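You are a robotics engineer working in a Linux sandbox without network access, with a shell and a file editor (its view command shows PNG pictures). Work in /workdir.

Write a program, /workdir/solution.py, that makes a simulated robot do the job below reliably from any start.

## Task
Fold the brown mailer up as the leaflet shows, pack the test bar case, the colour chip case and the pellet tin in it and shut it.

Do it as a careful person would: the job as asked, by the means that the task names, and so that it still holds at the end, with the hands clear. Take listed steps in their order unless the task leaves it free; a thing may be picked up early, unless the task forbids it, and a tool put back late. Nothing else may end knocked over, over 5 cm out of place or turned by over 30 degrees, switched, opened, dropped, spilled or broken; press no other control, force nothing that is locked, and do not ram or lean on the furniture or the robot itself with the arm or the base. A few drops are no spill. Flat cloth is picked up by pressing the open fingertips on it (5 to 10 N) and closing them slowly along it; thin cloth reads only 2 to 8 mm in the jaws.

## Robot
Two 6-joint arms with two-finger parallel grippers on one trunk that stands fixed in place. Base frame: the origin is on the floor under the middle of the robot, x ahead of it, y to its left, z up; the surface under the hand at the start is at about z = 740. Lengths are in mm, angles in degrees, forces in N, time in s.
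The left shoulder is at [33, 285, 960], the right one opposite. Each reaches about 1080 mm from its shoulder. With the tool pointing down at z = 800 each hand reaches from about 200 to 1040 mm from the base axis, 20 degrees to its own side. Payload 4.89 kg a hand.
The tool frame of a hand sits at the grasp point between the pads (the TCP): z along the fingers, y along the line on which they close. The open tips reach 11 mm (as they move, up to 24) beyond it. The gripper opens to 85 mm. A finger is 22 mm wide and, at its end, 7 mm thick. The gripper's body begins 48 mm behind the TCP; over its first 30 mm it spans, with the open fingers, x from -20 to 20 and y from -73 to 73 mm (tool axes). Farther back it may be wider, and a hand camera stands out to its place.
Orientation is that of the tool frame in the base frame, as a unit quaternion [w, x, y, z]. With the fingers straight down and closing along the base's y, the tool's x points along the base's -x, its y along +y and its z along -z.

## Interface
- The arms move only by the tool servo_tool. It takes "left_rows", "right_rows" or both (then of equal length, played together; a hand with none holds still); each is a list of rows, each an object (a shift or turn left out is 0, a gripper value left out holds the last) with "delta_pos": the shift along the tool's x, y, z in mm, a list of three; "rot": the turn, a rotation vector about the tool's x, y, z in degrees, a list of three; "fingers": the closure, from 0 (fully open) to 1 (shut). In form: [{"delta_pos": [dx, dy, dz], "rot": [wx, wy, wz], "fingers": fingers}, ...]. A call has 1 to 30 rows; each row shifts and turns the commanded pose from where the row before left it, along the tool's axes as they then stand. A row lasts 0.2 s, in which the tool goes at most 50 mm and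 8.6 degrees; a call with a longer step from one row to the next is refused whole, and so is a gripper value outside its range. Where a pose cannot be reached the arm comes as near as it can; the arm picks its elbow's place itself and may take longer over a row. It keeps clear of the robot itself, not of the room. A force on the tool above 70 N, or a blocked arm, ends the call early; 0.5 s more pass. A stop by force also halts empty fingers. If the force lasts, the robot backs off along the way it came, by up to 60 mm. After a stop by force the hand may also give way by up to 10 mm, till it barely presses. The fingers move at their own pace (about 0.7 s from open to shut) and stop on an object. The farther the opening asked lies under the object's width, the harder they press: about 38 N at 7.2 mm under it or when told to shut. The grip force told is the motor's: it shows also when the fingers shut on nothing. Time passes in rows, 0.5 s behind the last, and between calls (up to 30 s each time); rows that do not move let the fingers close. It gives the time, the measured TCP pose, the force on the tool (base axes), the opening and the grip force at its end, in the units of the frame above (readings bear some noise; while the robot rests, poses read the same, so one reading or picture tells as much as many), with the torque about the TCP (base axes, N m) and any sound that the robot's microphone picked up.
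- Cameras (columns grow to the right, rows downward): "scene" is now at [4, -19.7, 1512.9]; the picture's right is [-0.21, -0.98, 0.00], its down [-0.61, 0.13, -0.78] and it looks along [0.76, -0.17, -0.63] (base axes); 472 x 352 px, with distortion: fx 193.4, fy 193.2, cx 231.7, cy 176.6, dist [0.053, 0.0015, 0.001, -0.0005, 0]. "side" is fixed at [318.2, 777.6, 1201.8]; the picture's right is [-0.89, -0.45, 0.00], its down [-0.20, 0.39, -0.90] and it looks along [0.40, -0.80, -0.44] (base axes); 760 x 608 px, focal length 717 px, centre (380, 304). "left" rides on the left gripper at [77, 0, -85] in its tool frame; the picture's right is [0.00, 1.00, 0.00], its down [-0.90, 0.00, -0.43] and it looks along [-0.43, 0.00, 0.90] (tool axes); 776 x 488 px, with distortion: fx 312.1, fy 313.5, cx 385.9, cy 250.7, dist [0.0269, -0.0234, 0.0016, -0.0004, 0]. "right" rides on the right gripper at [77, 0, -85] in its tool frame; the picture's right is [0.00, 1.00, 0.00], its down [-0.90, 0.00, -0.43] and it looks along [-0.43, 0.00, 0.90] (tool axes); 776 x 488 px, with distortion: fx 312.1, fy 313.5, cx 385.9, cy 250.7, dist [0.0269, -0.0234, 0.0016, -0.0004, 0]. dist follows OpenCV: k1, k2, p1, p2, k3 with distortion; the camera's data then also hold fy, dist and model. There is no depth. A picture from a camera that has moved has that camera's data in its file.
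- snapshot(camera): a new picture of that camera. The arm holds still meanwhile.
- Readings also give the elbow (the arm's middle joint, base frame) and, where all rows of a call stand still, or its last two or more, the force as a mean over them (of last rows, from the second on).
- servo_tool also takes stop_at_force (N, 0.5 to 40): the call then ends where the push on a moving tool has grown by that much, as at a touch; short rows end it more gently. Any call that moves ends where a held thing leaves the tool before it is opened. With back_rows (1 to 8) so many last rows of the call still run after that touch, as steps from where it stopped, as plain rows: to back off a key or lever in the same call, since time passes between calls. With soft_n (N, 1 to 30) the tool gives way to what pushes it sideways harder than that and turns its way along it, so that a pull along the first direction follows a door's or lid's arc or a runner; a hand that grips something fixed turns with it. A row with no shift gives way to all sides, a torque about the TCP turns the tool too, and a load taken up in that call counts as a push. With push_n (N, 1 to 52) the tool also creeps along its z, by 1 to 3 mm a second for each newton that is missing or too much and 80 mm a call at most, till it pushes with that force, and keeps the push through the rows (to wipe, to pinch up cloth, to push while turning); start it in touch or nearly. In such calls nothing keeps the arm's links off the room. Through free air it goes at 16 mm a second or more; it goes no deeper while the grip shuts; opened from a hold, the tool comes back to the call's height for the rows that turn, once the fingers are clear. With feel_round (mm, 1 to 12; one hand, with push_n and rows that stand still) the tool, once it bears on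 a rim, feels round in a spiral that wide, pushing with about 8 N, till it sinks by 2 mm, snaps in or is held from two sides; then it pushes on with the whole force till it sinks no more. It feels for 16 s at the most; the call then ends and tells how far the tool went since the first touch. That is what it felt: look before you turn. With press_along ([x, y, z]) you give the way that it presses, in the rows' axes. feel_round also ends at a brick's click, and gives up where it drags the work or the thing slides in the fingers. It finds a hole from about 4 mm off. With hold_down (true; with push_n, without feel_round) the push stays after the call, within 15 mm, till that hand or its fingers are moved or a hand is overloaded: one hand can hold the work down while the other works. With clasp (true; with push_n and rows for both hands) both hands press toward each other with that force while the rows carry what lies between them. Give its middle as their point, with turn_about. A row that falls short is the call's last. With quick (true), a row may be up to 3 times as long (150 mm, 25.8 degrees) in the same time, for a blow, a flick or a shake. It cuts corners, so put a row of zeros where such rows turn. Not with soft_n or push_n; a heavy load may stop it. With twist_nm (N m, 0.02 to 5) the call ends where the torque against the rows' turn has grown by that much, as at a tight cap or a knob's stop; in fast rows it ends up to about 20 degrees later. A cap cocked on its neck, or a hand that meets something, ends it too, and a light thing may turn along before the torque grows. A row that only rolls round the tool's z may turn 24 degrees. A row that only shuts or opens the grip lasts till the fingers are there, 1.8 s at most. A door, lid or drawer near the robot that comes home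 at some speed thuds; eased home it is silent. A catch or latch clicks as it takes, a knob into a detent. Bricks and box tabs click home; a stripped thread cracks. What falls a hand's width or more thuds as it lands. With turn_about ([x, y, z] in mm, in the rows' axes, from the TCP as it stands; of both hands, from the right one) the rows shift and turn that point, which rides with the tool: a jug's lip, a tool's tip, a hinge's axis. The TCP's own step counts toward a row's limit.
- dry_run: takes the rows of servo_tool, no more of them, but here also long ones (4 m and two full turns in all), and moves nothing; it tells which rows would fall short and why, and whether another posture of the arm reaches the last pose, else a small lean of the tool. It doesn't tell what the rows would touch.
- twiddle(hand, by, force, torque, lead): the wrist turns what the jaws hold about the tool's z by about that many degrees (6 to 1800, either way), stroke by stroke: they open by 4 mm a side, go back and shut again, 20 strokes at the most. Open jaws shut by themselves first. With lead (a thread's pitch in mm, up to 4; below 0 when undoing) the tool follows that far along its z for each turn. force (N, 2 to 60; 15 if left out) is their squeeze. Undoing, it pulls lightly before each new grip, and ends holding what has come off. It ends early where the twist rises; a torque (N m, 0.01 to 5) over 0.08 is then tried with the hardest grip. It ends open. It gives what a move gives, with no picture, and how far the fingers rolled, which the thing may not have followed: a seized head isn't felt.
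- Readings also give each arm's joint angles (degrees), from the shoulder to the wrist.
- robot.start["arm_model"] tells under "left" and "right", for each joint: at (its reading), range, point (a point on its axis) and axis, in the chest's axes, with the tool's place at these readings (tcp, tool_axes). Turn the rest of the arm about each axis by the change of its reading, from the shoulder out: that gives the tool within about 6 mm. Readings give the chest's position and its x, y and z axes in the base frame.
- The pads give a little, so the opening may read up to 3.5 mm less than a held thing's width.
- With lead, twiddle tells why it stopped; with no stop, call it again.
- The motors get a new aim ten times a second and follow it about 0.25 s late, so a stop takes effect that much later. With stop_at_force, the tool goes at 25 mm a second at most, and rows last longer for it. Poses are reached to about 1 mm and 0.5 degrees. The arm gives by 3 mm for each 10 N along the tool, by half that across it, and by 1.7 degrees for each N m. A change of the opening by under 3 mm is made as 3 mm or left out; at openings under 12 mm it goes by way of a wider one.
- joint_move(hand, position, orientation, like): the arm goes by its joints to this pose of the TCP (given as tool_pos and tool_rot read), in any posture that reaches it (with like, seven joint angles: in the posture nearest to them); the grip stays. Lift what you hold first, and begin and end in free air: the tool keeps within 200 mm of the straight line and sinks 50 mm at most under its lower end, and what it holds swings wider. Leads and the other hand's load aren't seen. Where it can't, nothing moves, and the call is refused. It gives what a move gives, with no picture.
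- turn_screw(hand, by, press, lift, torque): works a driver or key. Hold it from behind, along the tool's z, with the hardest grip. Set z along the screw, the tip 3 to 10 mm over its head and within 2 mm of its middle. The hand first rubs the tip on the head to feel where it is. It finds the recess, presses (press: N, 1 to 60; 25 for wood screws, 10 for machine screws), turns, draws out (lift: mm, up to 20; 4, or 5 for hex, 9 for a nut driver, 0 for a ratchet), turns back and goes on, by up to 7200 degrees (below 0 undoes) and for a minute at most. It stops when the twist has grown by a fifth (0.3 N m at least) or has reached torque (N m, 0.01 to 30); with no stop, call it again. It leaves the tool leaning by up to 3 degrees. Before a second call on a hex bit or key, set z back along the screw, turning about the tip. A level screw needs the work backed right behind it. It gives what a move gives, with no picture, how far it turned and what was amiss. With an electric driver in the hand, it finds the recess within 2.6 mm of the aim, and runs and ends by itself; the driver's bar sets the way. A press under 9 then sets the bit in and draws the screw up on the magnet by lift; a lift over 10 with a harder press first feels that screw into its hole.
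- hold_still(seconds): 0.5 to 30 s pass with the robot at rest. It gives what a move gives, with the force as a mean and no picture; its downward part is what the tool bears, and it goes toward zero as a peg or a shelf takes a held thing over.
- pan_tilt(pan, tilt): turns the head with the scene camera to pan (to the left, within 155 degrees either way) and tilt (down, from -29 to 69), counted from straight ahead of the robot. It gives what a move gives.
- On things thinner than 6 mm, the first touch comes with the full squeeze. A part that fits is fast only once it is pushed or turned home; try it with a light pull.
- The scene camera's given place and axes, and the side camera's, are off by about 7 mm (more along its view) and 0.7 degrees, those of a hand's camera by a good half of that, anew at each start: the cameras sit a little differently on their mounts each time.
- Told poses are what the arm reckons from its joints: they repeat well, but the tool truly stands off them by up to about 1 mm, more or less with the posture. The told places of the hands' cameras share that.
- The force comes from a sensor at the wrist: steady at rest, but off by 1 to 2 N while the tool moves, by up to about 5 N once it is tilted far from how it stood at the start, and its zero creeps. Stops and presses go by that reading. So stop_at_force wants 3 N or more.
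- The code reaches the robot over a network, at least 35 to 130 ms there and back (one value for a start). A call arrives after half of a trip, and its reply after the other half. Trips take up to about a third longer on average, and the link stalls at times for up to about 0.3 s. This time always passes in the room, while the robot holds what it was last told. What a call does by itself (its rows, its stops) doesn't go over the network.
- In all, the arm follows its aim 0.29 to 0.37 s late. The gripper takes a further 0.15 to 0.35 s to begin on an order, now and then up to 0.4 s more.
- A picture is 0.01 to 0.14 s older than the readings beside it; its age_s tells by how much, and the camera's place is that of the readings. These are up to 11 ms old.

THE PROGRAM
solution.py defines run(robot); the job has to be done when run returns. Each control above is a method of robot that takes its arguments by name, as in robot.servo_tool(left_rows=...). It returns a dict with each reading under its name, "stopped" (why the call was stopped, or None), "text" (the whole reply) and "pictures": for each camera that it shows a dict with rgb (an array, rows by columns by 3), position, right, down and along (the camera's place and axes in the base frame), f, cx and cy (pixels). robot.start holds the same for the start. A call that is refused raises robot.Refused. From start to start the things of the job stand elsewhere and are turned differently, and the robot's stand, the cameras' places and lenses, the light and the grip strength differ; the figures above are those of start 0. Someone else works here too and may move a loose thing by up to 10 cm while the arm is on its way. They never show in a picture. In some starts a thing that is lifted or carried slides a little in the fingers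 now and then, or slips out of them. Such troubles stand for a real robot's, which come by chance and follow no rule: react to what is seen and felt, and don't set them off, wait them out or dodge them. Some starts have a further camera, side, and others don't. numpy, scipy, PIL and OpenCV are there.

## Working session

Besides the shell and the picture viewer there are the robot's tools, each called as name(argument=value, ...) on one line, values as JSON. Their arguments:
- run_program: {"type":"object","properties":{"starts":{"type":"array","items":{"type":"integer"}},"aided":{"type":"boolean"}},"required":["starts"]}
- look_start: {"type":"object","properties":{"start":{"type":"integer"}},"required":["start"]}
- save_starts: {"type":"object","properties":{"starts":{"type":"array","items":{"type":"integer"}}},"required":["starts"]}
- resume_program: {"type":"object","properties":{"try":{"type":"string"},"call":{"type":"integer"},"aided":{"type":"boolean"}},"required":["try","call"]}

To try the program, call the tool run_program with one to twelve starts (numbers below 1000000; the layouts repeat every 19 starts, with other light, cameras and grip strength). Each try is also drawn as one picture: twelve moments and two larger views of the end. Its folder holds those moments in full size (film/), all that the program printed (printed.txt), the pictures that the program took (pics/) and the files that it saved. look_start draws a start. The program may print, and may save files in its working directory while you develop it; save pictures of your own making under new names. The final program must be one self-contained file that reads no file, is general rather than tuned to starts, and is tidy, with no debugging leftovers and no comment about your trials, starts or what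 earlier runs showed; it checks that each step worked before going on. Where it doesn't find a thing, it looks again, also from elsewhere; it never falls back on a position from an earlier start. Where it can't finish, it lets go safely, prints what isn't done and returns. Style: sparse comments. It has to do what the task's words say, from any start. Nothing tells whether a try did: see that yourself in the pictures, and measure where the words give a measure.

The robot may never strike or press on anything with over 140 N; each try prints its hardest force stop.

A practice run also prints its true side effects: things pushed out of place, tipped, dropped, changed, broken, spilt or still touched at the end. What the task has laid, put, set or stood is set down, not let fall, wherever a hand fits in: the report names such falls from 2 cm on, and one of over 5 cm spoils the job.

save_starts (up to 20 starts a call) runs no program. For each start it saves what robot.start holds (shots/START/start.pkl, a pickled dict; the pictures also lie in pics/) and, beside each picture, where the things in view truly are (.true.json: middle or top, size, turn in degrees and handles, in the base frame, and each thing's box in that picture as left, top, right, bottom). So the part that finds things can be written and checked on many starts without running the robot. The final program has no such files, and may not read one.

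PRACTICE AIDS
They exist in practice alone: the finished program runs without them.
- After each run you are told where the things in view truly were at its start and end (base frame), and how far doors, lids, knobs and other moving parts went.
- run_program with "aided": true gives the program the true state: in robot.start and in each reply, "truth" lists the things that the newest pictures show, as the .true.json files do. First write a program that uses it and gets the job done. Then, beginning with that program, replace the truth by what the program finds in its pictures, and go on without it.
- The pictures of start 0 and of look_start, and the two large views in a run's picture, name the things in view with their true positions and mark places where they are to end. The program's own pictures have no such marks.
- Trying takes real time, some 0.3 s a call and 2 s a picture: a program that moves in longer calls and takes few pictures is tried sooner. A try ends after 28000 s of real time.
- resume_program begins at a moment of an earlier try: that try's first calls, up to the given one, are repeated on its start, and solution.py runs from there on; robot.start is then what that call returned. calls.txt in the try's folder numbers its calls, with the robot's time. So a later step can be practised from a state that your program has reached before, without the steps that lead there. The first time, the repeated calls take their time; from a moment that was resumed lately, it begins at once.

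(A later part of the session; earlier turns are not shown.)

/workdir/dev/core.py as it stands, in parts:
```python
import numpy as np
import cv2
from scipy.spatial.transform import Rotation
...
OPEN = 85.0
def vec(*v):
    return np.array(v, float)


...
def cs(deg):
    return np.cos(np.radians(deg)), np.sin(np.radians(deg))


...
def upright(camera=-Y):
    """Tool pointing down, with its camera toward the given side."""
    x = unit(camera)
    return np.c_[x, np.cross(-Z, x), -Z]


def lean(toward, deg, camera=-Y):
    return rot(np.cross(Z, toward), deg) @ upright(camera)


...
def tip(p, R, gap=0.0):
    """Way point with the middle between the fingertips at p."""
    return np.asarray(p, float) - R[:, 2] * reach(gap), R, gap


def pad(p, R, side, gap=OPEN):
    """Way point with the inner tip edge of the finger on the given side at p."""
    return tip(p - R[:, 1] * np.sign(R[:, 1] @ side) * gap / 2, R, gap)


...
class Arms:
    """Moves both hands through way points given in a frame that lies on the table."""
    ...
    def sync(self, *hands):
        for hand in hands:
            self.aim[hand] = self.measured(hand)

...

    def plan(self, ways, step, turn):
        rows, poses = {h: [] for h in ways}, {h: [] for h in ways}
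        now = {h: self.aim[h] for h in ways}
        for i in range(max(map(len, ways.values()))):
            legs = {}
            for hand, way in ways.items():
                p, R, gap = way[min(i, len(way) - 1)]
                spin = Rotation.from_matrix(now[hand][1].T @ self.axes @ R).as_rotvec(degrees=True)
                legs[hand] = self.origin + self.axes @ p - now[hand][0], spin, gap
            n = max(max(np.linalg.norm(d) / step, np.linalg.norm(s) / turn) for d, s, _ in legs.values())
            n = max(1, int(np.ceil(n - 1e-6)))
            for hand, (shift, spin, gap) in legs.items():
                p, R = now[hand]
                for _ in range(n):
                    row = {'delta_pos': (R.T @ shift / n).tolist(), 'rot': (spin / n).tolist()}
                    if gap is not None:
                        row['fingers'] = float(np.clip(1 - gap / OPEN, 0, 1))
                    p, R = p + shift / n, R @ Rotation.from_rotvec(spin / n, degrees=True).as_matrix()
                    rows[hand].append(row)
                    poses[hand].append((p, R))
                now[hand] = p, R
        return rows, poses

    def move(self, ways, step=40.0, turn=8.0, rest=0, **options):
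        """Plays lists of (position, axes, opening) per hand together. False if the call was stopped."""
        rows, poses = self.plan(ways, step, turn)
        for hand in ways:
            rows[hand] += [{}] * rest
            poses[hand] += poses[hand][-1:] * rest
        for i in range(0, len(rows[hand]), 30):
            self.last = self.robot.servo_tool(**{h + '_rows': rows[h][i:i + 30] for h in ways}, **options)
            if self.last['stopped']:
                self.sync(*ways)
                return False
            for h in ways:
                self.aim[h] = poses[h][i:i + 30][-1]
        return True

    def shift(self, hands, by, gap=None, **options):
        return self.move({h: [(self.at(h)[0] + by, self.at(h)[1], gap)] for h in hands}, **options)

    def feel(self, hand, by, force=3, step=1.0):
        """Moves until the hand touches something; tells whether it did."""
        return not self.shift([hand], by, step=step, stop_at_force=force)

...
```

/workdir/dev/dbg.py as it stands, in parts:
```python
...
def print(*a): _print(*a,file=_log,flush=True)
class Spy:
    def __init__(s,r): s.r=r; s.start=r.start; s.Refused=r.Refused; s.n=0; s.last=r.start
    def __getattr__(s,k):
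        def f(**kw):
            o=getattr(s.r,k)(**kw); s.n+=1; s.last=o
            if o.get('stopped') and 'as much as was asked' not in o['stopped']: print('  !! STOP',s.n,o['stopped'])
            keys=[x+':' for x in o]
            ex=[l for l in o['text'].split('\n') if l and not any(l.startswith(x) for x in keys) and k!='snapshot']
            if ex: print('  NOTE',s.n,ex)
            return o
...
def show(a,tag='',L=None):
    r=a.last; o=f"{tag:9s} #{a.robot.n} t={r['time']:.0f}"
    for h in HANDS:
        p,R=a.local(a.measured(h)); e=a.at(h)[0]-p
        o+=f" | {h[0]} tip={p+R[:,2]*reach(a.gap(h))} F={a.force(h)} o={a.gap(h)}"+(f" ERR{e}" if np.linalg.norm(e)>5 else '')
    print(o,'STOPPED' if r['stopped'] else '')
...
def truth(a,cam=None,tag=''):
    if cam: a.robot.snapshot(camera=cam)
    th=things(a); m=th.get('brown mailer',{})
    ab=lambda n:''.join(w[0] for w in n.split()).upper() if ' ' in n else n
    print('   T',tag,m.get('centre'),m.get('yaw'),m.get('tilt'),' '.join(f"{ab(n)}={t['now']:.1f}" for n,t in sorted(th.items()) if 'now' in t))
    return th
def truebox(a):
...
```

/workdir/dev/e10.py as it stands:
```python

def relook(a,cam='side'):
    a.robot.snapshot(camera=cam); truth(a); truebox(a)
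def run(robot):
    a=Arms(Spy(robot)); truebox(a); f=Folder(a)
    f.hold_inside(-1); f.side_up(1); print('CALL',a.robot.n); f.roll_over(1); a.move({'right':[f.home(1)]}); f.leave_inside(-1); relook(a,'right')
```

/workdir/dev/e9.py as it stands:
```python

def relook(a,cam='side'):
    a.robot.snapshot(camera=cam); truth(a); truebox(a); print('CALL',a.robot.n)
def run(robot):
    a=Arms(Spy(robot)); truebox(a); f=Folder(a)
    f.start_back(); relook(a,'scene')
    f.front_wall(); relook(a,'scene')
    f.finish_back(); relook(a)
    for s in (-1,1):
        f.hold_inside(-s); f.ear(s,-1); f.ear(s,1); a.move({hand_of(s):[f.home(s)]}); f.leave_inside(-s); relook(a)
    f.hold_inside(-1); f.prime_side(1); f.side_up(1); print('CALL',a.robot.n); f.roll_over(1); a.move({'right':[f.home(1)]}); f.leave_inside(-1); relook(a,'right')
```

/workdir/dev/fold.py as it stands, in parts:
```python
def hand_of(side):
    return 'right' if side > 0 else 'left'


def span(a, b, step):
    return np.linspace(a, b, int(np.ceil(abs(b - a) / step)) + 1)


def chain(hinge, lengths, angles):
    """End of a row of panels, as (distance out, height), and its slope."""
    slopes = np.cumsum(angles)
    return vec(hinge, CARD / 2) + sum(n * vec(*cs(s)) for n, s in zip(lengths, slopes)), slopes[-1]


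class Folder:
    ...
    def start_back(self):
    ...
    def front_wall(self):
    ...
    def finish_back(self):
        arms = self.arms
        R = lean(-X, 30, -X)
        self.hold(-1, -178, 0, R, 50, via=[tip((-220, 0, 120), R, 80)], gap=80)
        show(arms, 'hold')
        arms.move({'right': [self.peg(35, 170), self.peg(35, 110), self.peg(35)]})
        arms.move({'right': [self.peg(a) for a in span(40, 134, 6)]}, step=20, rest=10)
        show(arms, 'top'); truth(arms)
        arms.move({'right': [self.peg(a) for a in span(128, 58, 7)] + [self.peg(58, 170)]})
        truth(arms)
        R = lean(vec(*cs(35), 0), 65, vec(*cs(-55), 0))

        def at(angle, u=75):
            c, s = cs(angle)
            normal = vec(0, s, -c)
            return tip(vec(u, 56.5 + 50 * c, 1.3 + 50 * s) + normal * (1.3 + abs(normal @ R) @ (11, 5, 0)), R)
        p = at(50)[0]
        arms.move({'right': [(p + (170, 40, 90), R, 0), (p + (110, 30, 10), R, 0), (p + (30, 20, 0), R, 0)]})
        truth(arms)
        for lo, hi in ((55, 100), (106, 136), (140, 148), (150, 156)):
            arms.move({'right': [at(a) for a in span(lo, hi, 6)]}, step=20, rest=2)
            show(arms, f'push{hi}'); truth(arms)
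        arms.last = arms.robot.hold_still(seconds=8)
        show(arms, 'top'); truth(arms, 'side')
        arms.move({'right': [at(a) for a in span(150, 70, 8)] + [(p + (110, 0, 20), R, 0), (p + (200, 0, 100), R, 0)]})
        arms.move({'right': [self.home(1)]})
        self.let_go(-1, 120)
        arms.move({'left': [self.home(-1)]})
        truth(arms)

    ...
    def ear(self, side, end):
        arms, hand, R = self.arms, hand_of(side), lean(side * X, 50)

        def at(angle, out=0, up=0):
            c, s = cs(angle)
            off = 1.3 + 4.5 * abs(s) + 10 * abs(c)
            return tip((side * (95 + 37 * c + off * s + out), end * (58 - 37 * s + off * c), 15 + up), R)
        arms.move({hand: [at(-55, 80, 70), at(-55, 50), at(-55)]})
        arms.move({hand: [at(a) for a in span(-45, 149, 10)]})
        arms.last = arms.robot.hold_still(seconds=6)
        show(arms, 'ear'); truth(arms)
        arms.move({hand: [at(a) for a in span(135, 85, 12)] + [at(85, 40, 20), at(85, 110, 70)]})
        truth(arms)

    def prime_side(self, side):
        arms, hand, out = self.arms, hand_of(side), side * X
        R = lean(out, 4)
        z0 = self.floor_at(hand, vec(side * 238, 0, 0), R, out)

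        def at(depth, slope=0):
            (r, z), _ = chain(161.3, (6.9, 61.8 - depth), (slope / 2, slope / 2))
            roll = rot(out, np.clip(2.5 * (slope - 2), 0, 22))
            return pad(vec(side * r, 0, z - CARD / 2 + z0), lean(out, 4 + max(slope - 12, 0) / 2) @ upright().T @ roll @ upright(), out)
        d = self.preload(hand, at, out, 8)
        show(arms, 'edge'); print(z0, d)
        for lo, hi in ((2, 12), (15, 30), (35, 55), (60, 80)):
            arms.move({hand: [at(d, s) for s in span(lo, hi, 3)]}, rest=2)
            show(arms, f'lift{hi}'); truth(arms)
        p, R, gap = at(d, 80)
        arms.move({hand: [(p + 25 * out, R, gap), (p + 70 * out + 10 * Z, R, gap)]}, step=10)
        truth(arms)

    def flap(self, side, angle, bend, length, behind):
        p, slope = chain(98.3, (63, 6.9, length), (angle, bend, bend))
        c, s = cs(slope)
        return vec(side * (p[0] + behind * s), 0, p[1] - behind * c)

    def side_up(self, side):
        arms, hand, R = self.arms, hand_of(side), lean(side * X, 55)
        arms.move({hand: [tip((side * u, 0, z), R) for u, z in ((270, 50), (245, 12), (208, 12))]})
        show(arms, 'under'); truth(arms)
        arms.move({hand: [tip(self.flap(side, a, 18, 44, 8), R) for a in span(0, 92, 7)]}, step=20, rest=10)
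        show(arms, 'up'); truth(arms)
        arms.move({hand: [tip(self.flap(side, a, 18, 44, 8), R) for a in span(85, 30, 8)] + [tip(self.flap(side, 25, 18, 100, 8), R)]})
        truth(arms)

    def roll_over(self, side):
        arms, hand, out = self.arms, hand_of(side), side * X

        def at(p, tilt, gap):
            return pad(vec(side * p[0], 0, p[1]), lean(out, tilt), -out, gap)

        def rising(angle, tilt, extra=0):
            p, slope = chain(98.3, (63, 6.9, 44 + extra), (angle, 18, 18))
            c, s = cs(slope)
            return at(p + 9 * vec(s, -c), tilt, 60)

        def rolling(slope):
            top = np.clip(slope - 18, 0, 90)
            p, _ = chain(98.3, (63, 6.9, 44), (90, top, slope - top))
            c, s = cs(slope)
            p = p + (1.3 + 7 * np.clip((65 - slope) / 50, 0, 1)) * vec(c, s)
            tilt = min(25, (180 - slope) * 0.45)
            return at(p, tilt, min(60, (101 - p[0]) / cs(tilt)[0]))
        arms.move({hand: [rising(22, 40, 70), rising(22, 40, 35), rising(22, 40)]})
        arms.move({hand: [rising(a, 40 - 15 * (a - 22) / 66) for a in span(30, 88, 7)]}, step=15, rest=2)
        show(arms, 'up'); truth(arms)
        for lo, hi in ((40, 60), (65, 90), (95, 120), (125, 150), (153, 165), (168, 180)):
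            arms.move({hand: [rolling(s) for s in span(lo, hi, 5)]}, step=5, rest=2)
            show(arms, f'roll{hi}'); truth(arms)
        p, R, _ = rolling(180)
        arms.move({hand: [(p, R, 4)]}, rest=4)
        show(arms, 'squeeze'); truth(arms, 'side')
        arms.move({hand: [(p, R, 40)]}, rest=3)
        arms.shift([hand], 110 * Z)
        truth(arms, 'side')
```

```bash
cd /workdir && ./LL | tail -n +12
```

```text
   frame [555. -22. 740.] -89.0
CALL 14
edge      #25 t=67 | l tip=[15.4 34.7  8. ] F=[-1.8 -1.3 48.8] | r tip=[ 25.2 -75.1   4.8] F=[ -0.2 -16.4   5.8] o=85.7 ERR[-0.2  6.2  0.5] 
   T  [557.0, -22.0, 741.0] -88.0 0 BW=49.1 FW=30.4
   T  [557.0, -22.0, 741.0] -88.0 0 BW=49.1 FW=12.2
top       #30 t=92 | l tip=[15.1 36.1  8.2] F=[-1.3  1.6 48.2] | r tip=[50.  24.2 45.5] F=[ 0.4 -8.5  8.1] o=86.7 
   T  [557.0, -22.0, 741.0] -88.0 0 BW=49.0 FW=155.4 LFE=-60.1 RFE=-60.1
let go    #33 t=100 | l tip=[16.5 33.  75. ] F=[-0.8  0.9 -1.2] ERR[-1.7  0.9 22.8] | r tip=[280.4 -50.2 198.6] F=[-0.  -0.2  0.5] o=39.9 
   T  [556.0, -22.0, 741.0] -88.0 0 BW=48.7 FW=91.8 RFE=-32.3
   T  [556.0, -22.0, 741.0] -88.0 0 BW=48.7 FW=91.8 RFE=-32.3
   frame [556. -22. 740.] -88.0
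CALL 34
hold      #37 t=108 | l tip=[-177.4    0.7    6.8] F=[ 4.8 -3.7 41. ] o=86.7 | r tip=[280.2 -54.6 199. ] F=[ 0.1 -0.7  0.6] o=39.9 
top       #40 t=119 | l tip=[-177.6    1.2    6.7] F=[ 6.9 -3.9 50.2] o=86.7 | r tip=[ 40.1 -87.9 167.9] F=[-3.2 -1.   4.4] o=85.3 
   T  [556.0, -22.0, 742.0] -88.0 0 FW=91.8 LFE=-32.3 LIW=1.7 LWT=-1.5 lid=8.9 RFE=-32.3
   T  [556.0, -22.0, 742.0] -88.0 0 FW=91.8 LFE=-32.3 LIW=1.7 LWT=-1.5 lid=1.2
   T  [556.0, -22.0, 742.0] -88.0 0 BW=71.9 LFE=-32.3 LIW=1.7 LWT=-1.5 lid=1.2
push100   #43 t=131 | l tip=[-177.9    1.2    6.9] F=[ 4.3 -4.1 50.5] o=85.7 | r tip=[74.7 56.7 52.4] F=[-3.5  0.6  3. ] 
   T  [556.0, -22.0, 744.0] -88.0 1 BW=102.4 LFE=-32.3 LIW=1.8 lid=1.0
push136   #44 t=134 | l tip=[-177.6    1.2    6.4] F=[ 4.6 -3.9 51. ] o=87.1 | r tip=[74.7 27.2 44. ] F=[-4.3  2.6  5.2] 
   T  [556.0, -22.0, 742.0] -88.0 0 BW=135.4 LBE=-1.3 LFE=-32.3 LIW=1.7 LWT=-1.6 RBE=-1.3
push148   #45 t=136 | l tip=[-178.1    0.7    6.7] F=[ 4.  -5.3 51.4] o=85.7 | r tip=[74.6 19.1 38.7] F=[-6.3  5.9 13.3] 
   T  [555.0, -22.0, 742.0] -89.0 0 BW=142.8 LBE=-12.8 LFE=-32.3 LIW=1.7 LWT=-1.5 RBE=-12.8
push156   #46 t=139 | l tip=[-178.1    0.5    6.6] F=[ 4.5 -5.2 50.7] o=86.7 | r tip=[74.6 17.8 36.6] F=[-7.5  9.9 23.6] ERR[ 0.3 -3.4 -7.1] 
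   T  [555.0, -22.0, 742.0] -89.0 0 BW=144.9 LBE=-19.3 LFE=-32.3 LIW=1.7 LWT=-1.4 RBE=-17.2
top       #47 t=147 | l tip=[-178.2    1.     6.5] F=[ 4.7 -5.1 50.1] o=87.6 | r tip=[74.6 17.2 36.7] F=[-7.2  8.6 24. ] ERR[ 0.3 -2.8 -7.2] 
   T  [554.0, -22.0, 742.0] -89.0 0 BW=144.9 LBE=-20.3 LFE=-32.3 LIW=1.7 LWT=-1.1 RBE=-17.4
  !! STOP 51 stopped in row 4 (left hand): the held thing left the tool; the commanded pose is now the measured one
let go    #51 t=157 | l tip=[-177.6   -0.9   45.3] F=[-0.8  0.9 -1. ] o=80.0 | r tip=[280.3 -50.2 198.5] F=[-0.4  0.   0. ] o=39.9 STOPPED
   T  [554.0, -22.0, 741.0] -89.0 0 LFE=-32.3 LIW=1.0 LWT=-1.1 RBE=-6.3 RFE=-32.3
   T  [554.0, -22.0, 741.0] -89.0 0 LFE=-32.3 LIW=1.0 LWT=-1.1 RBE=-6.3 RFE=-32.3
   frame [554. -22. 740.] -89.0
CALL 53
ear       #59 t=186 | l tip=[-71.1 -28.6  14.4] F=[-1.6  2.3 -0.8] | r tip=[43.4 -5.   4.3] F=[ 2.5 -8.2 39.2] 
   T  [555.0, -21.0, 741.0] -89.0 0 BW=85.2 FW=88.0 LBE=-8.4 LFE=150.4 LIW=1.0 LWT=-1.1 RBE=-6.3 RFE=-32.2
   T  [555.0, -21.0, 741.0] -89.0 0 BW=85.2 FW=86.2 LFE=88.4 LIW=1.0 LWT=-1.1 RBE=-6.3 RFE=-32.2
ear       #63 t=203 | l tip=[-71.   27.8  14.3] F=[-1.8  0.8 -0.9] | r tip=[43.4 -4.5  4.3] F=[ 0.1 -6.2 38.4] 
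   T  [555.0, -21.0, 741.0] -89.0 0 BW=82.3 FW=86.2 LBE=144.9 LFE=88.3 LIW=1.0 LWT=-1.1 RBE=-6.2 RFE=-32.2
   T  [555.0, -21.0, 741.0] -89.0 0 BW=80.8 FW=86.2 LIW=1.0 LWT=-1.1 RBE=-6.2 RFE=-32.2
let go    #66 t=211 | l tip=[-280.3  -49.1  199.9] F=[-0.2  0.9 -0.4] o=39.9 | r tip=[ 44.6  -5.6 112.7] F=[-0.2 -0.9  0.8] ERR[-1.2 -0.2 16.5] 
   T  [555.0, -21.0, 741.0] -89.0 0 LFE=88.3 LIW=1.0 LWT=-1.1 RBE=-6.2 RFE=-32.2
   frame [555. -21. 740.] -89.0
CALL 68
ear       #74 t=240 | l tip=[-44.9  -4.7   3.4] F=[-4.2 -6.9 39.6] | r tip=[ 69.9 -28.   14.2] F=[-2.5 -0.6  3.9] 
   T  [556.0, -22.0, 741.0] -89.0 0 BW=80.8 FW=87.9 LBE=85.1 LFE=88.3 LWT=-1.1 RBE=-6.2 RFE=-41.2
   T  [556.0, -22.0, 741.0] -89.0 0 BW=80.8 FW=87.9 LBE=85.1 LFE=88.3 LWT=-1.1
ear       #78 t=257 | l tip=[-44.7  -4.1   3.4] F=[-3.5 -5.2 39.2] | r tip=[69.7 28.8 14.3] F=[-1.7 -2.   3.2] 
   T  [556.0, -22.0, 741.0] -89.0 0 BW=82.2 FW=87.9 LBE=85.1 LFE=88.3 RBE=147.7 RFE=-41.1
   T  [556.0, -22.0, 741.0] -89.0 0 BW=81.3 FW=87.9 LBE=85.1 LFE=88.3 LWT=-1.1
let go    #81 t=264 | l tip=[-45.9  -5.4 111.3] F=[-0.5  1.2 -0.6] ERR[ 1.  -0.  17.1] | r tip=[280.1 -49.2 198.6] F=[-0.  -0.5  0.7] o=39.9 
   T  [557.0, -22.0, 741.0] -89.0 0 LFE=88.3 LWT=-1.1 RBE=86.9 RFE=-41.1
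   frame [557. -22. 740.] -89.0
CALL 83
edge      #91 t=286 | l tip=[-44.7  -4.8   3.4] F=[-2.3 -6.7 39.4] | r tip=[186.5   0.    3.7] F=[ 9.1 -1.8  2.3] o=85.7 
0.6812739340113513 3.334286896814227
lift12    #92 t=288 | l tip=[-44.6  -4.8   3.3] F=[-2.9 -6.2 39.2] | r tip=[185.6   0.6  16.6] F=[8.3 1.2 0.6] o=85.7 
   T  [557.0, -22.0, 741.0] -89.0 0 BW=81.2 FW=87.9 LBE=85.0 LFE=88.3 LWT=-1.0 RBE=86.8 RFE=-41.1 RIW=4.3 RWT=4.1
lift30    #93 t=291 | l tip=[-44.7  -4.6   3.3] F=[-3.  -5.9 39.1] | r tip=[180.6   0.5  42.7] F=[10.5  0.3  4.4] o=85.7 
   T  [558.0, -22.0, 741.0] -89.0 0 BW=81.2 FW=87.9 LBE=85.0 LFE=88.3 LWT=-1.0 RBE=86.8 RFE=-41.1 RIW=14.2 RWT=13.0
lift55    #94 t=294 | l tip=[-44.8  -4.5   3.4] F=[-2.8 -5.7 39.1] | r tip=[162.6   0.5  70.2] F=[ 0.7 -1.2  2.9] o=85.3 
   T  [558.0, -21.0, 741.0] -89.0 0 BW=81.2 FW=87.9 LBE=85.0 LFE=88.3 RBE=86.8 RFE=-41.1 RIW=36.2 ROW=8.0 RWT=8.5
lift80    #95 t=296 | l tip=[-44.8  -4.5   3.4] F=[-2.9 -5.4 39.1] | r tip=[143.7   0.2  89.4] F=[ 0.5 -1.5  3. ] o=85.3 
   T  [558.0, -21.0, 741.0] -89.0 0 BW=81.2 FW=87.8 LBE=85.0 LFE=88.3 RBE=86.8 RFE=-41.1 RIW=49.8 ROW=13.6 RWT=14.0
   T  [558.0, -22.0, 741.0] -89.0 0 BW=81.2 FW=87.8 LBE=85.0 LFE=88.3 LWT=-1.0 RIW=21.9
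  !! STOP 97 stopped in row 7 (left hand): the force on the tool passed its limit at 70 N (the readings are from after the stop); the commanded pose is now the measured one
under     #97 t=301 | l tip=[-45.5  -3.6   4.2] F=[-0.5  1.9  0.8] | r tip=[223.1   1.6  11. ] F=[-2.9 -1.7  2.7] STOPPED
   T  [558.0, -15.0, 741.0] -89.0 0 BW=81.1 FW=87.8 LBE=84.9 LFE=88.1 RIW=22.5
up        #98 t=307 | l tip=[-45.7  -3.5   4.1] F=[-0.7  1.6  2.2] | r tip=[ 74.3  -0.7 110.9] F=[-2.2 -1.9  4.7] 
   T  [559.0, -11.0, 741.0] -89.0 0 BW=81.0 FW=87.8 LBE=84.9 LFE=88.1 RBE=86.7 RFE=-41.0 RIW=43.9 ROW=74.4 RWT=10.4
   T  [559.0, -11.0, 741.0] -89.0 0 BW=81.0 FW=87.7 LBE=84.9 LFE=88.1 RBE=86.7 RIW=22.7 RWT=1.3
CALL 99
up        #101 t=315 | l tip=[-45.6  -3.6   4.1] F=[-0.2  1.6  2.2] | r tip=[109.3  -1.7 100.1] F=[-0.7 -0.6  1.9] o=60.5 
   T  [559.0, -11.0, 741.0] -89.0 0 BW=81.0 FW=87.1 LBE=84.9 LFE=88.1 RBE=86.8 RFE=-44.1 RIW=35.2 ROW=78.1 RWT=7.0
roll60    #102 t=319 | l tip=[-45.7  -3.7   4.1] F=[-0.4  1.3  2.2] | r tip=[79.2 -1.1 83.6] F=[-0.6 -0.4  3.9] o=49.6 
   T  [559.0, -11.0, 741.0] -89.0 0 BW=81.0 FW=84.1 LBE=84.9 LFE=88.1 RBE=88.4 RFE=-50.9 RIW=51.9 ROW=85.0 RWT=13.0
roll90    #103 t=321 | l tip=[-45.6  -3.7   4.1] F=[-0.4  1.3  2.2] | r tip=[75.6 -1.4 55.6] F=[-1.1 -0.6  3.8] o=59.2 
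   T  [559.0, -11.0, 741.0] -89.0 0 BW=81.0 FW=82.3 LBE=84.9 LFE=88.1 RBE=88.7 RFE=-49.1 RIW=85.6 ROW=86.4 RWT=13.0
roll120   #104 t=324 | l tip=[-45.6  -3.7   4.1] F=[-0.3  1.4  2.2] | r tip=[77.  -1.4 33.6] F=[-2.4 -0.6  4.8] o=54.4 
   T  [559.0, -11.0, 741.0] -89.0 0 BW=81.2 FW=82.3 LBE=84.9 LFE=88.1 RBE=88.7 RFE=-49.1 RIW=117.8 ROW=86.3 RWT=11.1
roll150   #105 t=326 | l tip=[-45.6  -3.7   4.1] F=[-0.1  1.4  2.2] | r tip=[84.6 -1.1 24.3] F=[-2.2  0.2  4.7] o=34.0 
   T  [558.0, -17.0, 741.0] -88.0 0 BW=82.2 FW=83.2 LBE=84.8 LFE=88.0 RBE=89.9 RFE=-60.3 RIW=132.8 ROW=90.4 RWT=19.9
roll165   #106 t=328 | l tip=[-45.2  -3.6   4.1] F=[0.6 1.2 2.6] | r tip=[90.1 -0.9 21.3] F=[-2.1 -0.2  2. ] o=22.9 
   T  [559.0, -23.0, 742.0] -88.0 0 BW=82.4 FW=83.1 LBE=84.8 LFE=88.0 RBE=89.9 RFE=-63.2 RIW=128.6 ROW=90.4 RWT=32.2
roll180   #107 t=330 | l tip=[-45.1  -3.6   4.2] F=[1.2 1.2 2.6] | r tip=[96.2 -1.4 20.2] F=[-1.6 -0.4  0.4] o=12.0 
   T  [558.0, -24.0, 742.0] -88.0 0 BW=82.5 FW=82.7 LBE=84.8 LFE=88.0 RBE=90.0 RFE=-63.2 RIW=123.4 ROW=90.5 RWT=52.3
squeeze   #108 t=332 | l tip=[-46.1  -3.7   4. ] F=[-0.9  1.3  2.9] | r tip=[96.5 -1.4 20.2] F=[ 1.6 -0.6  0.4] o=9.2 
   T  [558.0, -23.0, 742.0] -88.0 0 BW=82.6 FW=82.5 LBE=84.8 LFE=88.0 RBE=89.9 RFE=-62.0 RIW=122.1 ROW=90.5 RWT=57.4
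   T  [559.0, -29.0, 741.0] -88.0 0 BW=82.4 FW=83.0 LBE=84.7 LFE=87.9 RBE=86.9 RIW=74.1 RWT=28.4
let go    #114 t=340 | l tip=[-44.2  -3.8 128.1] F=[-0.3  0.9 -0.8] | r tip=[280.5 -50.4 200.5] F=[-0.3  0.   0.1] o=39.9 
   T  [559.0, -29.0, 741.0] -88.0 0 LFE=87.9 RBE=86.9 RFE=-41.2 RIW=74.1 ROW=51.6 RWT=28.4
   frame [559. -29. 740.] -88.0
CALL 116
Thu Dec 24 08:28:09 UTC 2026
```

```bash
cd /workdir && python3 - <<'E'
s=open('dev/core.py').read()
a=s.index("    def plan(self"); b=s.index("    def shift(self")
s=s[:a]+'''    def plan(self, ways, step, turn):
        """Cuts way points into rows; each comes with its end pose and the number of its way point."""
        plan, now = [], {h: self.aim[h] for h in ways}
        for i in range(max(map(len, ways.values()))):
            legs = {}
            for hand, way in ways.items():
                p, R, gap = way[min(i, len(way) - 1)]
                spin = Rotation.from_matrix(now[hand][1].T @ self.axes @ R).as_rotvec(degrees=True)
                legs[hand] = self.origin + self.axes @ p - now[hand][0], spin, gap
            n = max(max(np.linalg.norm(d) / step, np.linalg.norm(s) / turn) for d, s, _ in legs.values())
            n = max(1, int(np.ceil(n - 1e-6)))
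            for _ in range(n):
                rows = {}
                for hand, (shift, spin, gap) in legs.items():
                    p, R = now[hand]
                    rows[hand] = {'delta_pos': (R.T @ shift / n).tolist(), 'rot': (spin / n).tolist()}
                    if gap is not None:
                        rows[hand]['fingers'] = float(np.clip(1 - gap / OPEN, 0, 1))
                    now[hand] = p + shift / n, R @ Rotation.from_rotvec(spin / n, degrees=True).as_matrix()
                plan.append((rows, dict(now), i))
        return plan

    def move(self, ways, step=40.0, turn=8.0, rest=0, slips=3, **options):
        """Plays lists of (position, axes, opening) per hand together. False if the call was stopped."""
        plan = self.plan(ways, step, turn)
        plan += [({h: {} for h in ways}, *plan[-1][1:])] * rest
        for i in range(0, len(plan), 30):
            part = plan[i:i + 30]
            self.last = self.robot.servo_tool(**{h + '_rows': [p[0][h] for p in part] for h in ways}, **options)
            why = self.last['stopped']
            if why:
                self.sync(*ways)
                if slips and 'left the tool' in why:
                    row = re.search(r'row (\\d+)', why)
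                    k = part[min(int(row[1]), len(part)) - 1 if row else 0][2]
                    left = {h: way[min(k, len(way) - 1):] for h, way in ways.items()}
                    return self.move(left, step, turn, rest, slips - 1, **options)
                return False
            self.aim.update(part[-1][1])
        return True

'''+s[b:]
s=s.replace("import numpy as np\n","import re\n\nimport numpy as np\n",1)
open('dev/core.py','w').write(s)

s=open('dev/fold.py').read()
s=s.replace("via=[tip((-220, 0, 120), R, 80)], gap=80)","via=[tip((-220, 0, 120), R, OPEN)], gap=OPEN)")
a=s.index("        R = lean(vec(*cs(35), 0), 65"); b=s.index("        p = at(50)[0]")
s=s[:a]+'''
        def at(angle):
            c, s = cs(angle)
            normal, late = vec(0, s, -c), np.clip((angle - 95) / 45, 0, 1)
            R = lean(vec(*cs(35 + 20 * late), 0), 65 - 32 * late, vec(*cs(20 * late - 55), 0))
            off = 1.3 + abs(normal @ R) @ (11, 5, 0)
            return tip(vec(72 - 10 * late, 56.5 + 50 * c, 1.3 + 50 * s) + normal * off, R)
'''+s[b:].replace("p = at(50)[0]","p, R, _ = at(50)")
s=s.replace("((55, 100), (106, 136), (140, 148), (150, 156))","((55, 100), (106, 140), (144, 150), (152, 157), (158, 161))")
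s=s.replace("arms.move({hand: [at(-55, 80, 70), at(-55, 50), at(-55)]})","arms.move({hand: [tip((side * u, end * v, z), R) for u, v, z in ((200, 135, 80), (128, 135, 15), (128, 80, 15))]})").replace("span(-45, 149, 10)","span(0, 149, 10)")
s=s.replace("((2, 12), (15, 30), (35, 55), (60, 80))","((2, 30), (35, 55))").replace("p, R, gap = at(d, 80)","p, R, gap = at(d, 55)")
a=s.index("    def flap("); 
s=s[:a]+'''    def side_up(self, side):
        arms, hand, out = self.arms, hand_of(side), side * X
        R = lean(out, 40)

        def at(angle, length=46):
            p, slope = chain(98.3, (63, 6.9, length), (angle, min(8, angle), min(15 + angle, 32)))
            c, s = cs(slope)
            return pad(vec(side * (p[0] + 2 * s), 0, p[1] - 2 * c), R, out)
        arms.move({hand: [pad(vec(side * u, 0, z), R, out) for u, z in ((255, 40), (240, 7))]})
        arms.move({hand: [pad(vec(side * 221, 0, 7), R, out), at(1)]}, step=6)
        show(arms, 'under'); truth(arms)
        arms.move({hand: [at(a) for a in span(4, 92, 7)]}, step=20, rest=10)
        show(arms, 'up'); truth(arms)
        arms.move({hand: [at(a) for a in span(85, 25, 8)] + [at(20, 100)]})
        truth(arms)

    def roll_over(self, side):
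        arms, hand, out = self.arms, hand_of(side), side * X

        def at(p, tilt, gap):
            return pad(vec(side * p[0], 0, p[1]), lean(out, tilt), -out, gap)

        def rising(angle, length):
            p, slope = chain(98.3, (63, 6.9, length), (angle, 4, 28))
            c, s = cs(slope)
            return at(p + 9 * vec(s, -c), np.interp(angle, (25, 90), (50, 28)), 20)

        def rolling(slope):
            top = np.clip(slope - 35, 0, 92)
            p, _ = chain(98.3, (63, 6.9, np.interp(slope, (128, 155), (10, 44))), (90, top, slope - top))
            c, s = cs(slope)
            p = p + (1.3 + 7 * np.clip((65 - slope) / 50, 0, 1)) * vec(c, s)
            tilt = min(25, (180 - slope) * 0.45)
            return at(p, tilt, max((101 - p[0]) / cs(tilt)[0], np.interp(slope, (140, 160), (30, 0))))
        arms.move({hand: [rising(20, 110), rising(20, 70), rising(25, 40)]})
        arms.move({hand: [rising(a, np.interp(a, (25, 80), (40, 10))) for a in span(30, 90, 7)]}, step=15, rest=2)
        show(arms, 'up'); truth(arms)
        for lo, hi in ((40, 60), (65, 95), (100, 128), (132, 152), (154, 165), (168, 180)):
            arms.move({hand: [rolling(s) for s in span(lo, hi, 6)]}, step=5, rest=2 + 20 * (hi == 128))
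            show(arms, f'roll{hi}'); truth(arms)
        p, R, _ = rolling(180)
        arms.move({hand: [(p, R, 4)]}, rest=4)
        show(arms, 'squeeze'); truth(arms)
        arms.move({hand: [(p - 3 * Z, R, 4)]}, rest=4, step=1)
        show(arms, 'down'); truth(arms)
        arms.move({hand: [(p, R, 40)]}, rest=3)
        arms.shift([hand], 110 * Z)
        truth(arms, 'side')
'''
open('dev/fold.py','w').write(s)
s=open('dev/e9.py').read()
s=s.replace("    f.start_back(); relook(a,'scene')\n    f.front_wall(); relook(a,'scene')\n","")
open('dev/e10.py','w').write(s)
E
./B dbg fold e10; sed -n 33,36p runs/024_start3/calls.txt | cut -c1-100
```

```text
33 99.9 s servo_tool
34 100.0 s snapshot
35 102.6 s servo_tool
36 104.6 s servo_tool
```

resume_program(try="024_start3", call=34, aided=true)

```text
start 3: the program ran to its end; ended at 344 s after 84 calls; force stops 0; side effects: none; picture: runs/025_start3/film.png
truly, at the start (base frame, mm): brown mailer middle [554.0, -22.0, 741.0], turned -89.0 degrees; test bar case middle [461.0, 320.0, 749.0], turned 12.0 degrees; brown mailer inside top [558.0, -22.0, 743.0], turned -89.0 degrees; colour chip case middle [763.0, 309.0, 748.0], turned -124.0 degrees; pellet tin middle [725.0, -374.0, 749.0], turned 35.0 degrees; brown mailer right inner wall middle [557.0, -221.0, 741.0], turned to 0.0 degrees (shut 90.0, open 0.0); brown mailer right wall top middle [557.0, -187.0, 741.0], turned to 0.0 degrees (shut 90.0, open 0.0); brown mailer right back ear middle [643.0, -140.0, 741.0], turned to 0.0 degrees (shut 90.0, open 0.0); brown mailer right outer wall middle [556.0, -152.0, 741.0], turned to -0.0 degrees (shut 90.0, open 0.0); brown mailer right lid wing middle [731.0, -129.0, 741.0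], turned to 0.0 degrees (shut 90.0, open 0.0); brown mailer right front ear middle [470.0, -143.0, 741.0], turned to -0.0 degrees (shut 90.0, open 0.0); brown mailer left inner wall middle [551.0, 177.0, 741.0], turned to 0.0 degrees (shut 90.0, open 0.0); brown mailer back wall middle [642.0, -20.0, 741.0], turned to -0.0 degrees (shut 90.0, open 0.0); brown mailer left wall top middle [552.0, 143.0, 741.0], turned to 0.0 degrees (shut 90.0, open 0.0); brown mailer lid middle [729.0, -19.0, 741.0], turned to -0.0 degrees (shut 90.0, open 0.0); brown mailer front wall middle [467.0, -23.0, 741.0], turned to 0.0 degrees (shut 90.0, open 0.0)
truly, at the end (base frame, mm): brown mailer middle [560.0, -22.0, 741.0], turned -89.0 degrees; test bar case middle [461.0, 320.0, 749.0], turned 12.0 degrees; brown mailer inside top [564.0, -22.0, 743.0], turned -89.0 degrees; colour chip case middle [763.0, 309.0, 748.0], turned -124.0 degrees; pellet tin middle [725.0, -374.0, 749.0], turned 35.0 degrees; brown mailer right lid wing middle [628.0, -131.0, 860.0], turned to -0.0 degrees (shut 90.0, open 0.0); brown mailer left lid wing middle [623.0, 89.0, 859.0], turned to -0.0 degrees (shut 90.0, open 0.0); brown mailer left inner wall middle [556.0, 177.0, 742.0], turned to 0.8 degrees (shut 90.0, open 0.0); brown mailer right wall top middle [562.0, -118.0, 805.0], turned to 77.2 degrees (shut 90.0, open 0.0); brown mailer left wall top middle [557.0, 142.0, 742.0], turned to -1.0 degrees (shut 90.0, open 0.0); brown mailer right front ear middle [529.0, -118.0, 773.0], turned to 89.5 degrees (shut 90.0, open 0.0); brown mailer left front ear middle [525.0, 73.0, 773.0], turned to 88.1 degrees (shut 90.0, open 0.0); brown mailer right outer wall middle [562.0, -121.0, 773.0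], turned to 89.7 degrees (shut 90.0, open 0.0); brown mailer right inner wall middle [562.0, -114.0, 775.0], turned to 102.0 degrees (shut 90.0, open 0.0); brown mailer left outer wall middle [557.0, 108.0, 742.0], turned to 0.2 degrees (shut 90.0, open 0.0); brown mailer right back ear middle [596.0, -117.0, 773.0], turned to 89.5 degrees (shut 90.0, open 0.0)
truly, parts that move: brown mailer right inner wall turns from 90 (shut) to 0 (open) degrees: 0 at the start, 0 to 110.7 on the way, 102 at the end; brown mailer right wall top turns from 90 (shut) to 0 (open) degrees: 0 at the start, 0 to 97.6 on the way, 77.2 at the end; brown mailer right back ear turns from 90 (shut) to 0 (open) degrees: 0 at the start, -50.9 to 147.4 on the way, 89.5 at the end; brown mailer right outer wall turns from 90 (shut) to 0 (open) degrees: -0 at the start, -0 to 90.4 on the way, 89.7 at the end; brown mailer right lid wing turns from 90 (shut) to 0 (open) degrees: 0 at the start, 0 to 0 on the way, -0 at the end; brown mailer right front ear turns from 90 (shut) to 0 (open) degrees: -0 at the start, -60.1 to 149.4 on the way, 89.5 at the end; brown mailer left inner wall turns from 90 (shut) to 0 (open) degrees: 0 at the start, 0 to 1.7 on the way, 0.8 at the end; brown mailer back wall turns from 90 (shut) to 0 (open) degrees: -0 at the start, -0 to 153.9 on the way, 85.9 at the end
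```

```bash
cd /workdir && ./LL | sed -E 's/ L(IW|WT)=-?[01]\.[0-9]//g'
```

```text
/workdir/runs/025_start3
   frame [556. -22. 740.] -88.0
hold      #3 t=107 | l tip=[-177.8    0.4    7.3] F=[ 0.2 -7.  41.6] o=85.7 | r tip=[279.9 -54.7 198.9] F=[-0.1 -0.9  0.5] o=39.9 
top       #6 t=118 | l tip=[-177.8    0.6    7.4] F=[ 0.9 -8.4 51.3] o=86.1 | r tip=[ 40.1 -86.2 168.4] F=[-3.5 -0.7  4.3] o=85.3 
   T  [556.0, -22.0, 742.0] -88.0 0 FW=91.8 LFE=-32.3 lid=8.5 RFE=-32.3
   T  [556.0, -22.0, 742.0] -88.0 0 FW=91.8 LFE=-32.3 lid=1.2
   T  [556.0, -22.0, 742.0] -88.0 0 BW=71.8 LFE=-32.3 lid=1.2
push100   #9 t=131 | l tip=[-177.8    0.8    7.4] F=[ 1.  -5.3 48.4] o=86.1 | r tip=[71.1 57.3 52.9] F=[-3.1  0.6  2.9] 
   T  [556.0, -22.0, 743.0] -88.0 1 BW=101.3 LFE=-32.3 lid=1.0
push140   #10 t=133 | l tip=[-177.8    0.8    7.4] F=[ 1.1 -5.  48.3] o=86.1 | r tip=[62.1 22.6 40.4] F=[1.9 4.4 5.5] 
   T  [556.0, -22.0, 742.0] -88.0 0 BW=137.8 LBE=-3.5 LFE=-32.3 lid=1.1 RBE=-3.5
push150   #11 t=135 | l tip=[-177.9    0.8    7.5] F=[ 0.6 -5.1 48.1] o=86.1 | r tip=[61.9 18.5 36.7] F=[ 1.8  8.5 12.9] ERR[ 0.1 -2.6 -6.1] 
   T  [555.0, -22.0, 741.0] -88.0 0 BW=142.6 LBE=-11.2 LFE=-32.3 lid=1.1 RBE=-11.2
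push157   #12 t=136 | l tip=[-177.9    0.8    7.5] F=[ 0.6 -5.  47.9] o=86.1 | r tip=[62.  15.9 33.1] F=[ 1.5  8.9 19.3] ERR[ 0.1 -3.4 -7.8] 
   T  [555.0, -22.0, 741.0] -88.0 0 BW=146.7 LBE=-21.4 LFE=-32.3 lid=1.1 RBE=-21.4
push161   #13 t=138 | l tip=[-177.9    0.9    7.5] F=[ 0.7 -4.9 47.8] o=86.1 | r tip=[61.8 14.5 31. ] F=[ 1.6  8.7 20.6] ERR[ 0.2 -3.6 -9. ] 
   T  [555.0, -22.0, 741.0] -88.0 0 BW=149.5 LBE=-29.7 LFE=-32.3 RBE=-29.7
top       #14 t=147 | l tip=[-178.     0.9    7.4] F=[ 0.6 -4.9 47.9] o=86.1 | r tip=[61.9 12.3 27.5] F=[ 1.7  6.2 14.7] ERR[ 0.2 -1.4 -5.5] 
   T  [555.0, -22.0, 741.0] -88.0 0 BW=153.9 LBE=-50.9 LFE=-32.3 lid=-4.4 RBE=-50.9
let go    #18 t=156 | l tip=[-177.2   -0.8  109.1] F=[-1.1  0.6 -1.1] o=85.3 ERR[-0.5  1.3 18. ] | r tip=[279.9 -49.8 200.1] F=[ 0.2 -0.1  0.7] o=39.9 
   T  [556.0, -21.0, 742.0] -89.0 0 LFE=-32.3 RBE=-25.7 RFE=-32.3
   T  [556.0, -21.0, 742.0] -89.0 0 LFE=-32.3 RBE=-25.7 RFE=-32.3
   frame [556. -21. 740.] -89.0
CALL 20
ear       #26 t=184 | l tip=[-69.3 -29.3  14.9] F=[-1.4  2.5 -0.8] | r tip=[44.4 -4.4  4.2] F=[ 2.2 -8.9 39.4] 
   T  [556.0, -21.0, 741.0] -88.0 0 BW=89.1 FW=85.7 LBE=-25.7 LFE=150.1 RBE=-25.7 RFE=-32.2
   T  [557.0, -21.0, 741.0] -88.0 0 BW=89.1 FW=85.1 RBE=-25.7 RFE=-32.2
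ear       #30 t=200 | l tip=[-69.6  27.8  15.5] F=[-1.6  0.4 -1.5] | r tip=[44.3 -3.9  4.3] F=[ 1.7 -7.3 39. ] 
   T  [557.0, -21.0, 741.0] -88.0 0 BW=85.4 FW=85.1 LBE=146.8 LFE=88.2 RBE=-25.6 RFE=-32.2
   T  [557.0, -21.0, 741.0] -88.0 0 BW=84.6 FW=85.1 RBE=-25.6 RFE=-32.2
let go    #33 t=207 | l tip=[-279.3  -48.6  200.8] F=[-0.3  0.7 -0.1] o=39.9 | r tip=[ 45.4  -5.3 113.1] F=[ 0.1 -1.   0.8] ERR[-1.2  0.2 16.1] 
   T  [557.0, -21.0, 741.0] -88.0 0 LBE=86.3 LFE=88.2 RFE=-32.2
   frame [557. -21. 740.] -88.0
CALL 35
ear       #41 t=235 | l tip=[-45.2  -5.    3.3] F=[-4.2 -7.3 39.5] | r tip=[ 71.2 -28.2  15.1] F=[-2.1 -0.6  3.6] 
   T  [558.0, -22.0, 741.0] -88.0 0 BW=84.5 FW=86.7 LBE=86.2 LFE=88.2 RBE=-25.6 RFE=149.4
   T  [558.0, -22.0, 741.0] -88.0 0 BW=84.5 FW=86.3 LBE=86.2 LFE=88.2
ear       #45 t=251 | l tip=[-45.   -4.2   3.3] F=[-3.7 -5.6 39. ] | r tip=[71.7 28.4 15.6] F=[-1.6 -1.4  3.1] 
   T  [558.0, -22.0, 741.0] -89.0 0 BW=86.0 FW=86.3 LBE=86.2 LFE=88.1 RBE=147.3 RFE=87.8
   T  [558.0, -22.0, 741.0] -89.0 0 BW=85.6 FW=86.3 LBE=86.2 LFE=88.1
let go    #48 t=259 | l tip=[-46.1  -5.1 111.3] F=[-0.7  1.2 -0.7] ERR[ 1.  -0.5 17. ] | r tip=[280.1 -50.2 200.4] F=[ 0.2 -0.4  0.5] o=39.9 
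   T  [558.0, -22.0, 741.0] -89.0 0 LFE=88.1 RBE=86.6 RFE=87.8
   frame [558. -22. 740.] -89.0
CALL 50
edge      #59 t=283 | l tip=[-45.1  -4.4   3.3] F=[-4.4 -7.2 39.3] | r tip=[186.7  -0.2   3.6] F=[9.7 1.  2.3] o=85.7 
0.5812739340114422 4.620589981943365
lift30    #60 t=286 | l tip=[-45.4  -4.2   3.3] F=[-5.2 -8.5 39.8] | r tip=[180.8   0.   42. ] F=[12.6 -0.3  5.1] o=85.7 
   T  [559.0, -22.0, 741.0] -89.0 0 BW=85.6 FW=86.3 LBE=86.2 LFE=88.1 RBE=86.6 RFE=87.8 RIW=14.2 RWT=12.6
lift55    #61 t=289 | l tip=[-45.5  -4.1   3.3] F=[-4.9 -8.2 39.8] | r tip=[162.5  -0.9  68.9] F=[ 1.3 -1.2  3.8] o=85.3 
   T  [559.0, -22.0, 741.0] -89.0 0 BW=85.6 FW=86.3 LBE=86.2 LFE=88.1 RBE=86.6 RFE=87.8 RIW=37.8 ROW=7.1 RWT=8.0
   T  [559.0, -22.0, 741.0] -89.0 0 BW=85.6 FW=86.3 LBE=86.2 LFE=88.1 RIW=19.2
under     #64 t=295 | l tip=[-45.3  -3.8   3.3] F=[-4.5 -6.2 39.2] | r tip=[180.8  -0.6  41.5] F=[-1.7 -0.8  1.7] o=84.8 
   T  [559.0, -22.0, 741.0] -89.0 0 BW=85.6 FW=86.3 LBE=86.2 LFE=88.1 RBE=86.6 RFE=87.8 RIW=20.9 ROW=1.4 RWT=1.5
up        #65 t=301 | l tip=[-45.2  -3.6   3.3] F=[-4.2 -5.6 39. ] | r tip=[ 33.9  -1.  133.3] F=[-1.8 -1.1  4. ] o=84.8 
   T  [560.0, -22.0, 741.0] -89.0 0 BW=85.6 FW=86.3 LBE=86.2 LFE=88.1 RIW=34.5 RWT=8.4
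   T  [560.0, -22.0, 741.0] -89.0 0 BW=85.6 FW=86.3 LBE=86.2 LFE=88.1 RIW=20.0 RWT=1.4
CALL 66
up        #68 t=309 | l tip=[-45.1  -3.3   3.5] F=[-3.6 -4.9 38.8] | r tip=[109.8  -0.4  79.6] F=[-0.6 -0.7  2.5] o=20.4 
   T  [560.0, -22.0, 741.0] -89.0 0 BW=85.6 FW=86.3 LBE=86.2 LFE=88.1 RBE=89.3 RFE=89.3 RIW=21.5 ROW=88.2 RWT=2.5
roll60    #69 t=311 | l tip=[-45.1  -3.2   3.5] F=[-3.7 -4.7 38.7] | r tip=[102.5  -0.4  72.5] F=[1.5 0.6 5.9] o=30.4 
   T  [560.0, -22.0, 741.0] -89.0 0 BW=85.6 FW=86.3 LBE=86.2 LFE=88.1 RBE=90.1 RFE=90.1 RIW=39.9 ROW=90.4 RWT=13.9
roll95    #70 t=313 | l tip=[-45.1  -3.2   3.5] F=[-3.6 -4.5 38.7] | r tip=[96.9 -0.4 63.5] F=[1.3 0.4 7. ] o=30.4 
   T  [560.0, -22.0, 741.0] -89.0 0 BW=85.6 FW=86.3 LBE=86.2 LFE=88.1 RBE=90.1 RFE=90.1 RIW=41.0 ROW=90.4 RWT=48.2
roll128   #71 t=320 | l tip=[-45.   -3.    3.5] F=[-3.5 -4.3 38.5] | r tip=[96.4 -0.3 54.2] F=[-1.3  0.1  6.4] o=30.9 
   T  [560.0, -22.0, 741.0] -89.0 0 BW=85.6 FW=86.3 LBE=86.2 LFE=88.1 RBE=90.0 RFE=90.0 RIW=34.2 ROW=90.4 RWT=86.0
roll152   #72 t=323 | l tip=[-45.   -3.1   3.5] F=[-3.1 -4.  38.4] | r tip=[86.4 -0.8 25.6] F=[-2.2 -0.4  3.4] o=30.9 
   T  [560.0, -22.0, 741.0] -89.0 0 BW=85.9 FW=86.3 LBE=86.2 LFE=88.1 RBE=89.3 RFE=89.4 RIW=52.2 ROW=88.8 RWT=97.6
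  !! STOP 73 stopped in row 5 (right hand): the held thing left the tool; the commanded pose is now the measured one
roll165   #74 t=327 | l tip=[-44.9  -3.    3.5] F=[-2.8 -3.8 38.4] | r tip=[88.9 -0.8 20.7] F=[-4.2 -1.2  0.5] o=23.9 
   T  [560.0, -22.0, 741.0] -89.0 0 BW=85.9 FW=86.3 LBE=86.2 LFE=88.1 RBE=89.4 RFE=89.4 RIW=64.0 ROW=89.1 RWT=97.3
roll180   #75 t=329 | l tip=[-43.9  -2.8   3.3] F=[-0.8 -2.6 37.8] | r tip=[93.4 -0.2 22.8] F=[-6.5 -2.3  5.9] o=16.4 
   T  [561.0, -23.0, 741.0] -89.0 0 BW=85.9 FW=86.2 LBE=86.2 LFE=88.1 RBE=89.4 RFE=89.4 RIW=94.5 ROW=89.2 RWT=76.2
squeeze   #76 t=331 | l tip=[-43.9  -2.6   3.3] F=[-1.  -2.5 37.8] | r tip=[96.6 -0.1 23.1] F=[ 1.3 -2.9  7.3] o=9.2 
   T  [561.0, -23.0, 741.0] -89.0 0 BW=85.9 FW=86.2 LBE=86.2 LFE=88.1 RBE=89.8 RFE=89.8 RIW=110.7 ROW=90.2 RWT=69.4
down      #77 t=333 | l tip=[-43.9  -2.6   3.3] F=[-1.9 -3.3 39.8] | r tip=[96.5  0.1 23. ] F=[ 3.9 -4.8 14.5] o=9.7 ERR[-0.8 -0.1 -5.9] 
   T  [561.0, -23.0, 741.0] -89.0 0 BW=85.9 FW=86.2 LBE=86.2 LFE=88.1 RBE=89.8 RFE=89.8 RIW=110.5 ROW=90.3 RWT=69.5
   T  [561.0, -23.0, 741.0] -89.0 0 BW=85.9 FW=86.2 LBE=86.2 LFE=88.1 RIW=102.4 ROW=89.7 RWT=76.8
let go    #82 t=341 | l tip=[-46.   -3.8 111. ] F=[-0.2  1.3 -0.5] ERR[ 0.9 -1.2 17.3] | r tip=[279.5 -49.  200.2] F=[ 0.  -0.1  0.4] o=40.3 
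   T  [560.0, -22.0, 741.0] -89.0 0 LFE=88.1 RBE=89.5 RFE=89.5 RIW=102.0 ROW=89.7 RWT=77.2
   frame [560. -22. 740.] -89.0
CALL 84
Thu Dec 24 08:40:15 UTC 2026
```

```bash
cd /workdir && python3 - <<'E'
s=open('dev/dbg.py').read()
s=s.replace("            keys=[x+':' for x in o]\n","            for x in o:\n                if x not in s.start and x not in s.seen: s.seen.add(x); print('  KEY',x,str(o[x])[:100])\n                if ('sound' in x or 'heard' in x or 'micro' in x) and o[x]: print('  SOUND',s.n,o[x])\n            keys=[x+':' for x in o]\n").replace("s.last=r.start\n","s.last=r.start; s.seen=set()\n",1)
open('dev/dbg.py','w').write(s)
E
cat > dev/e11.py <<'E'

def run(robot):
    a=Arms(Spy(robot)); truebox(a); f=Folder(a)
    R=upright()
    a.move({'right':[tip((200,0,140),R),tip((94,0,100),R),tip((94,0,74),R)]})
    a.feel('right',-15*Z,3); show(a,'touch'); truth(a)
    for i in range(4):
        a.shift(['right'],-2.5*Z,step=1,rest=3); show(a,'press'); truth(a); 
    print(a.last['text'])
    a.shift(['right'],40*Z,step=5,rest=3); truth(a)
    a.last=a.robot.hold_still(seconds=20); truth(a)
    R=lean(-Y,0,-X)
    a.move({'right':[tip((110,0,130),R,85)]}); truth(a,'right')
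E
./B dbg fold e11
```

```text
(no output)
```

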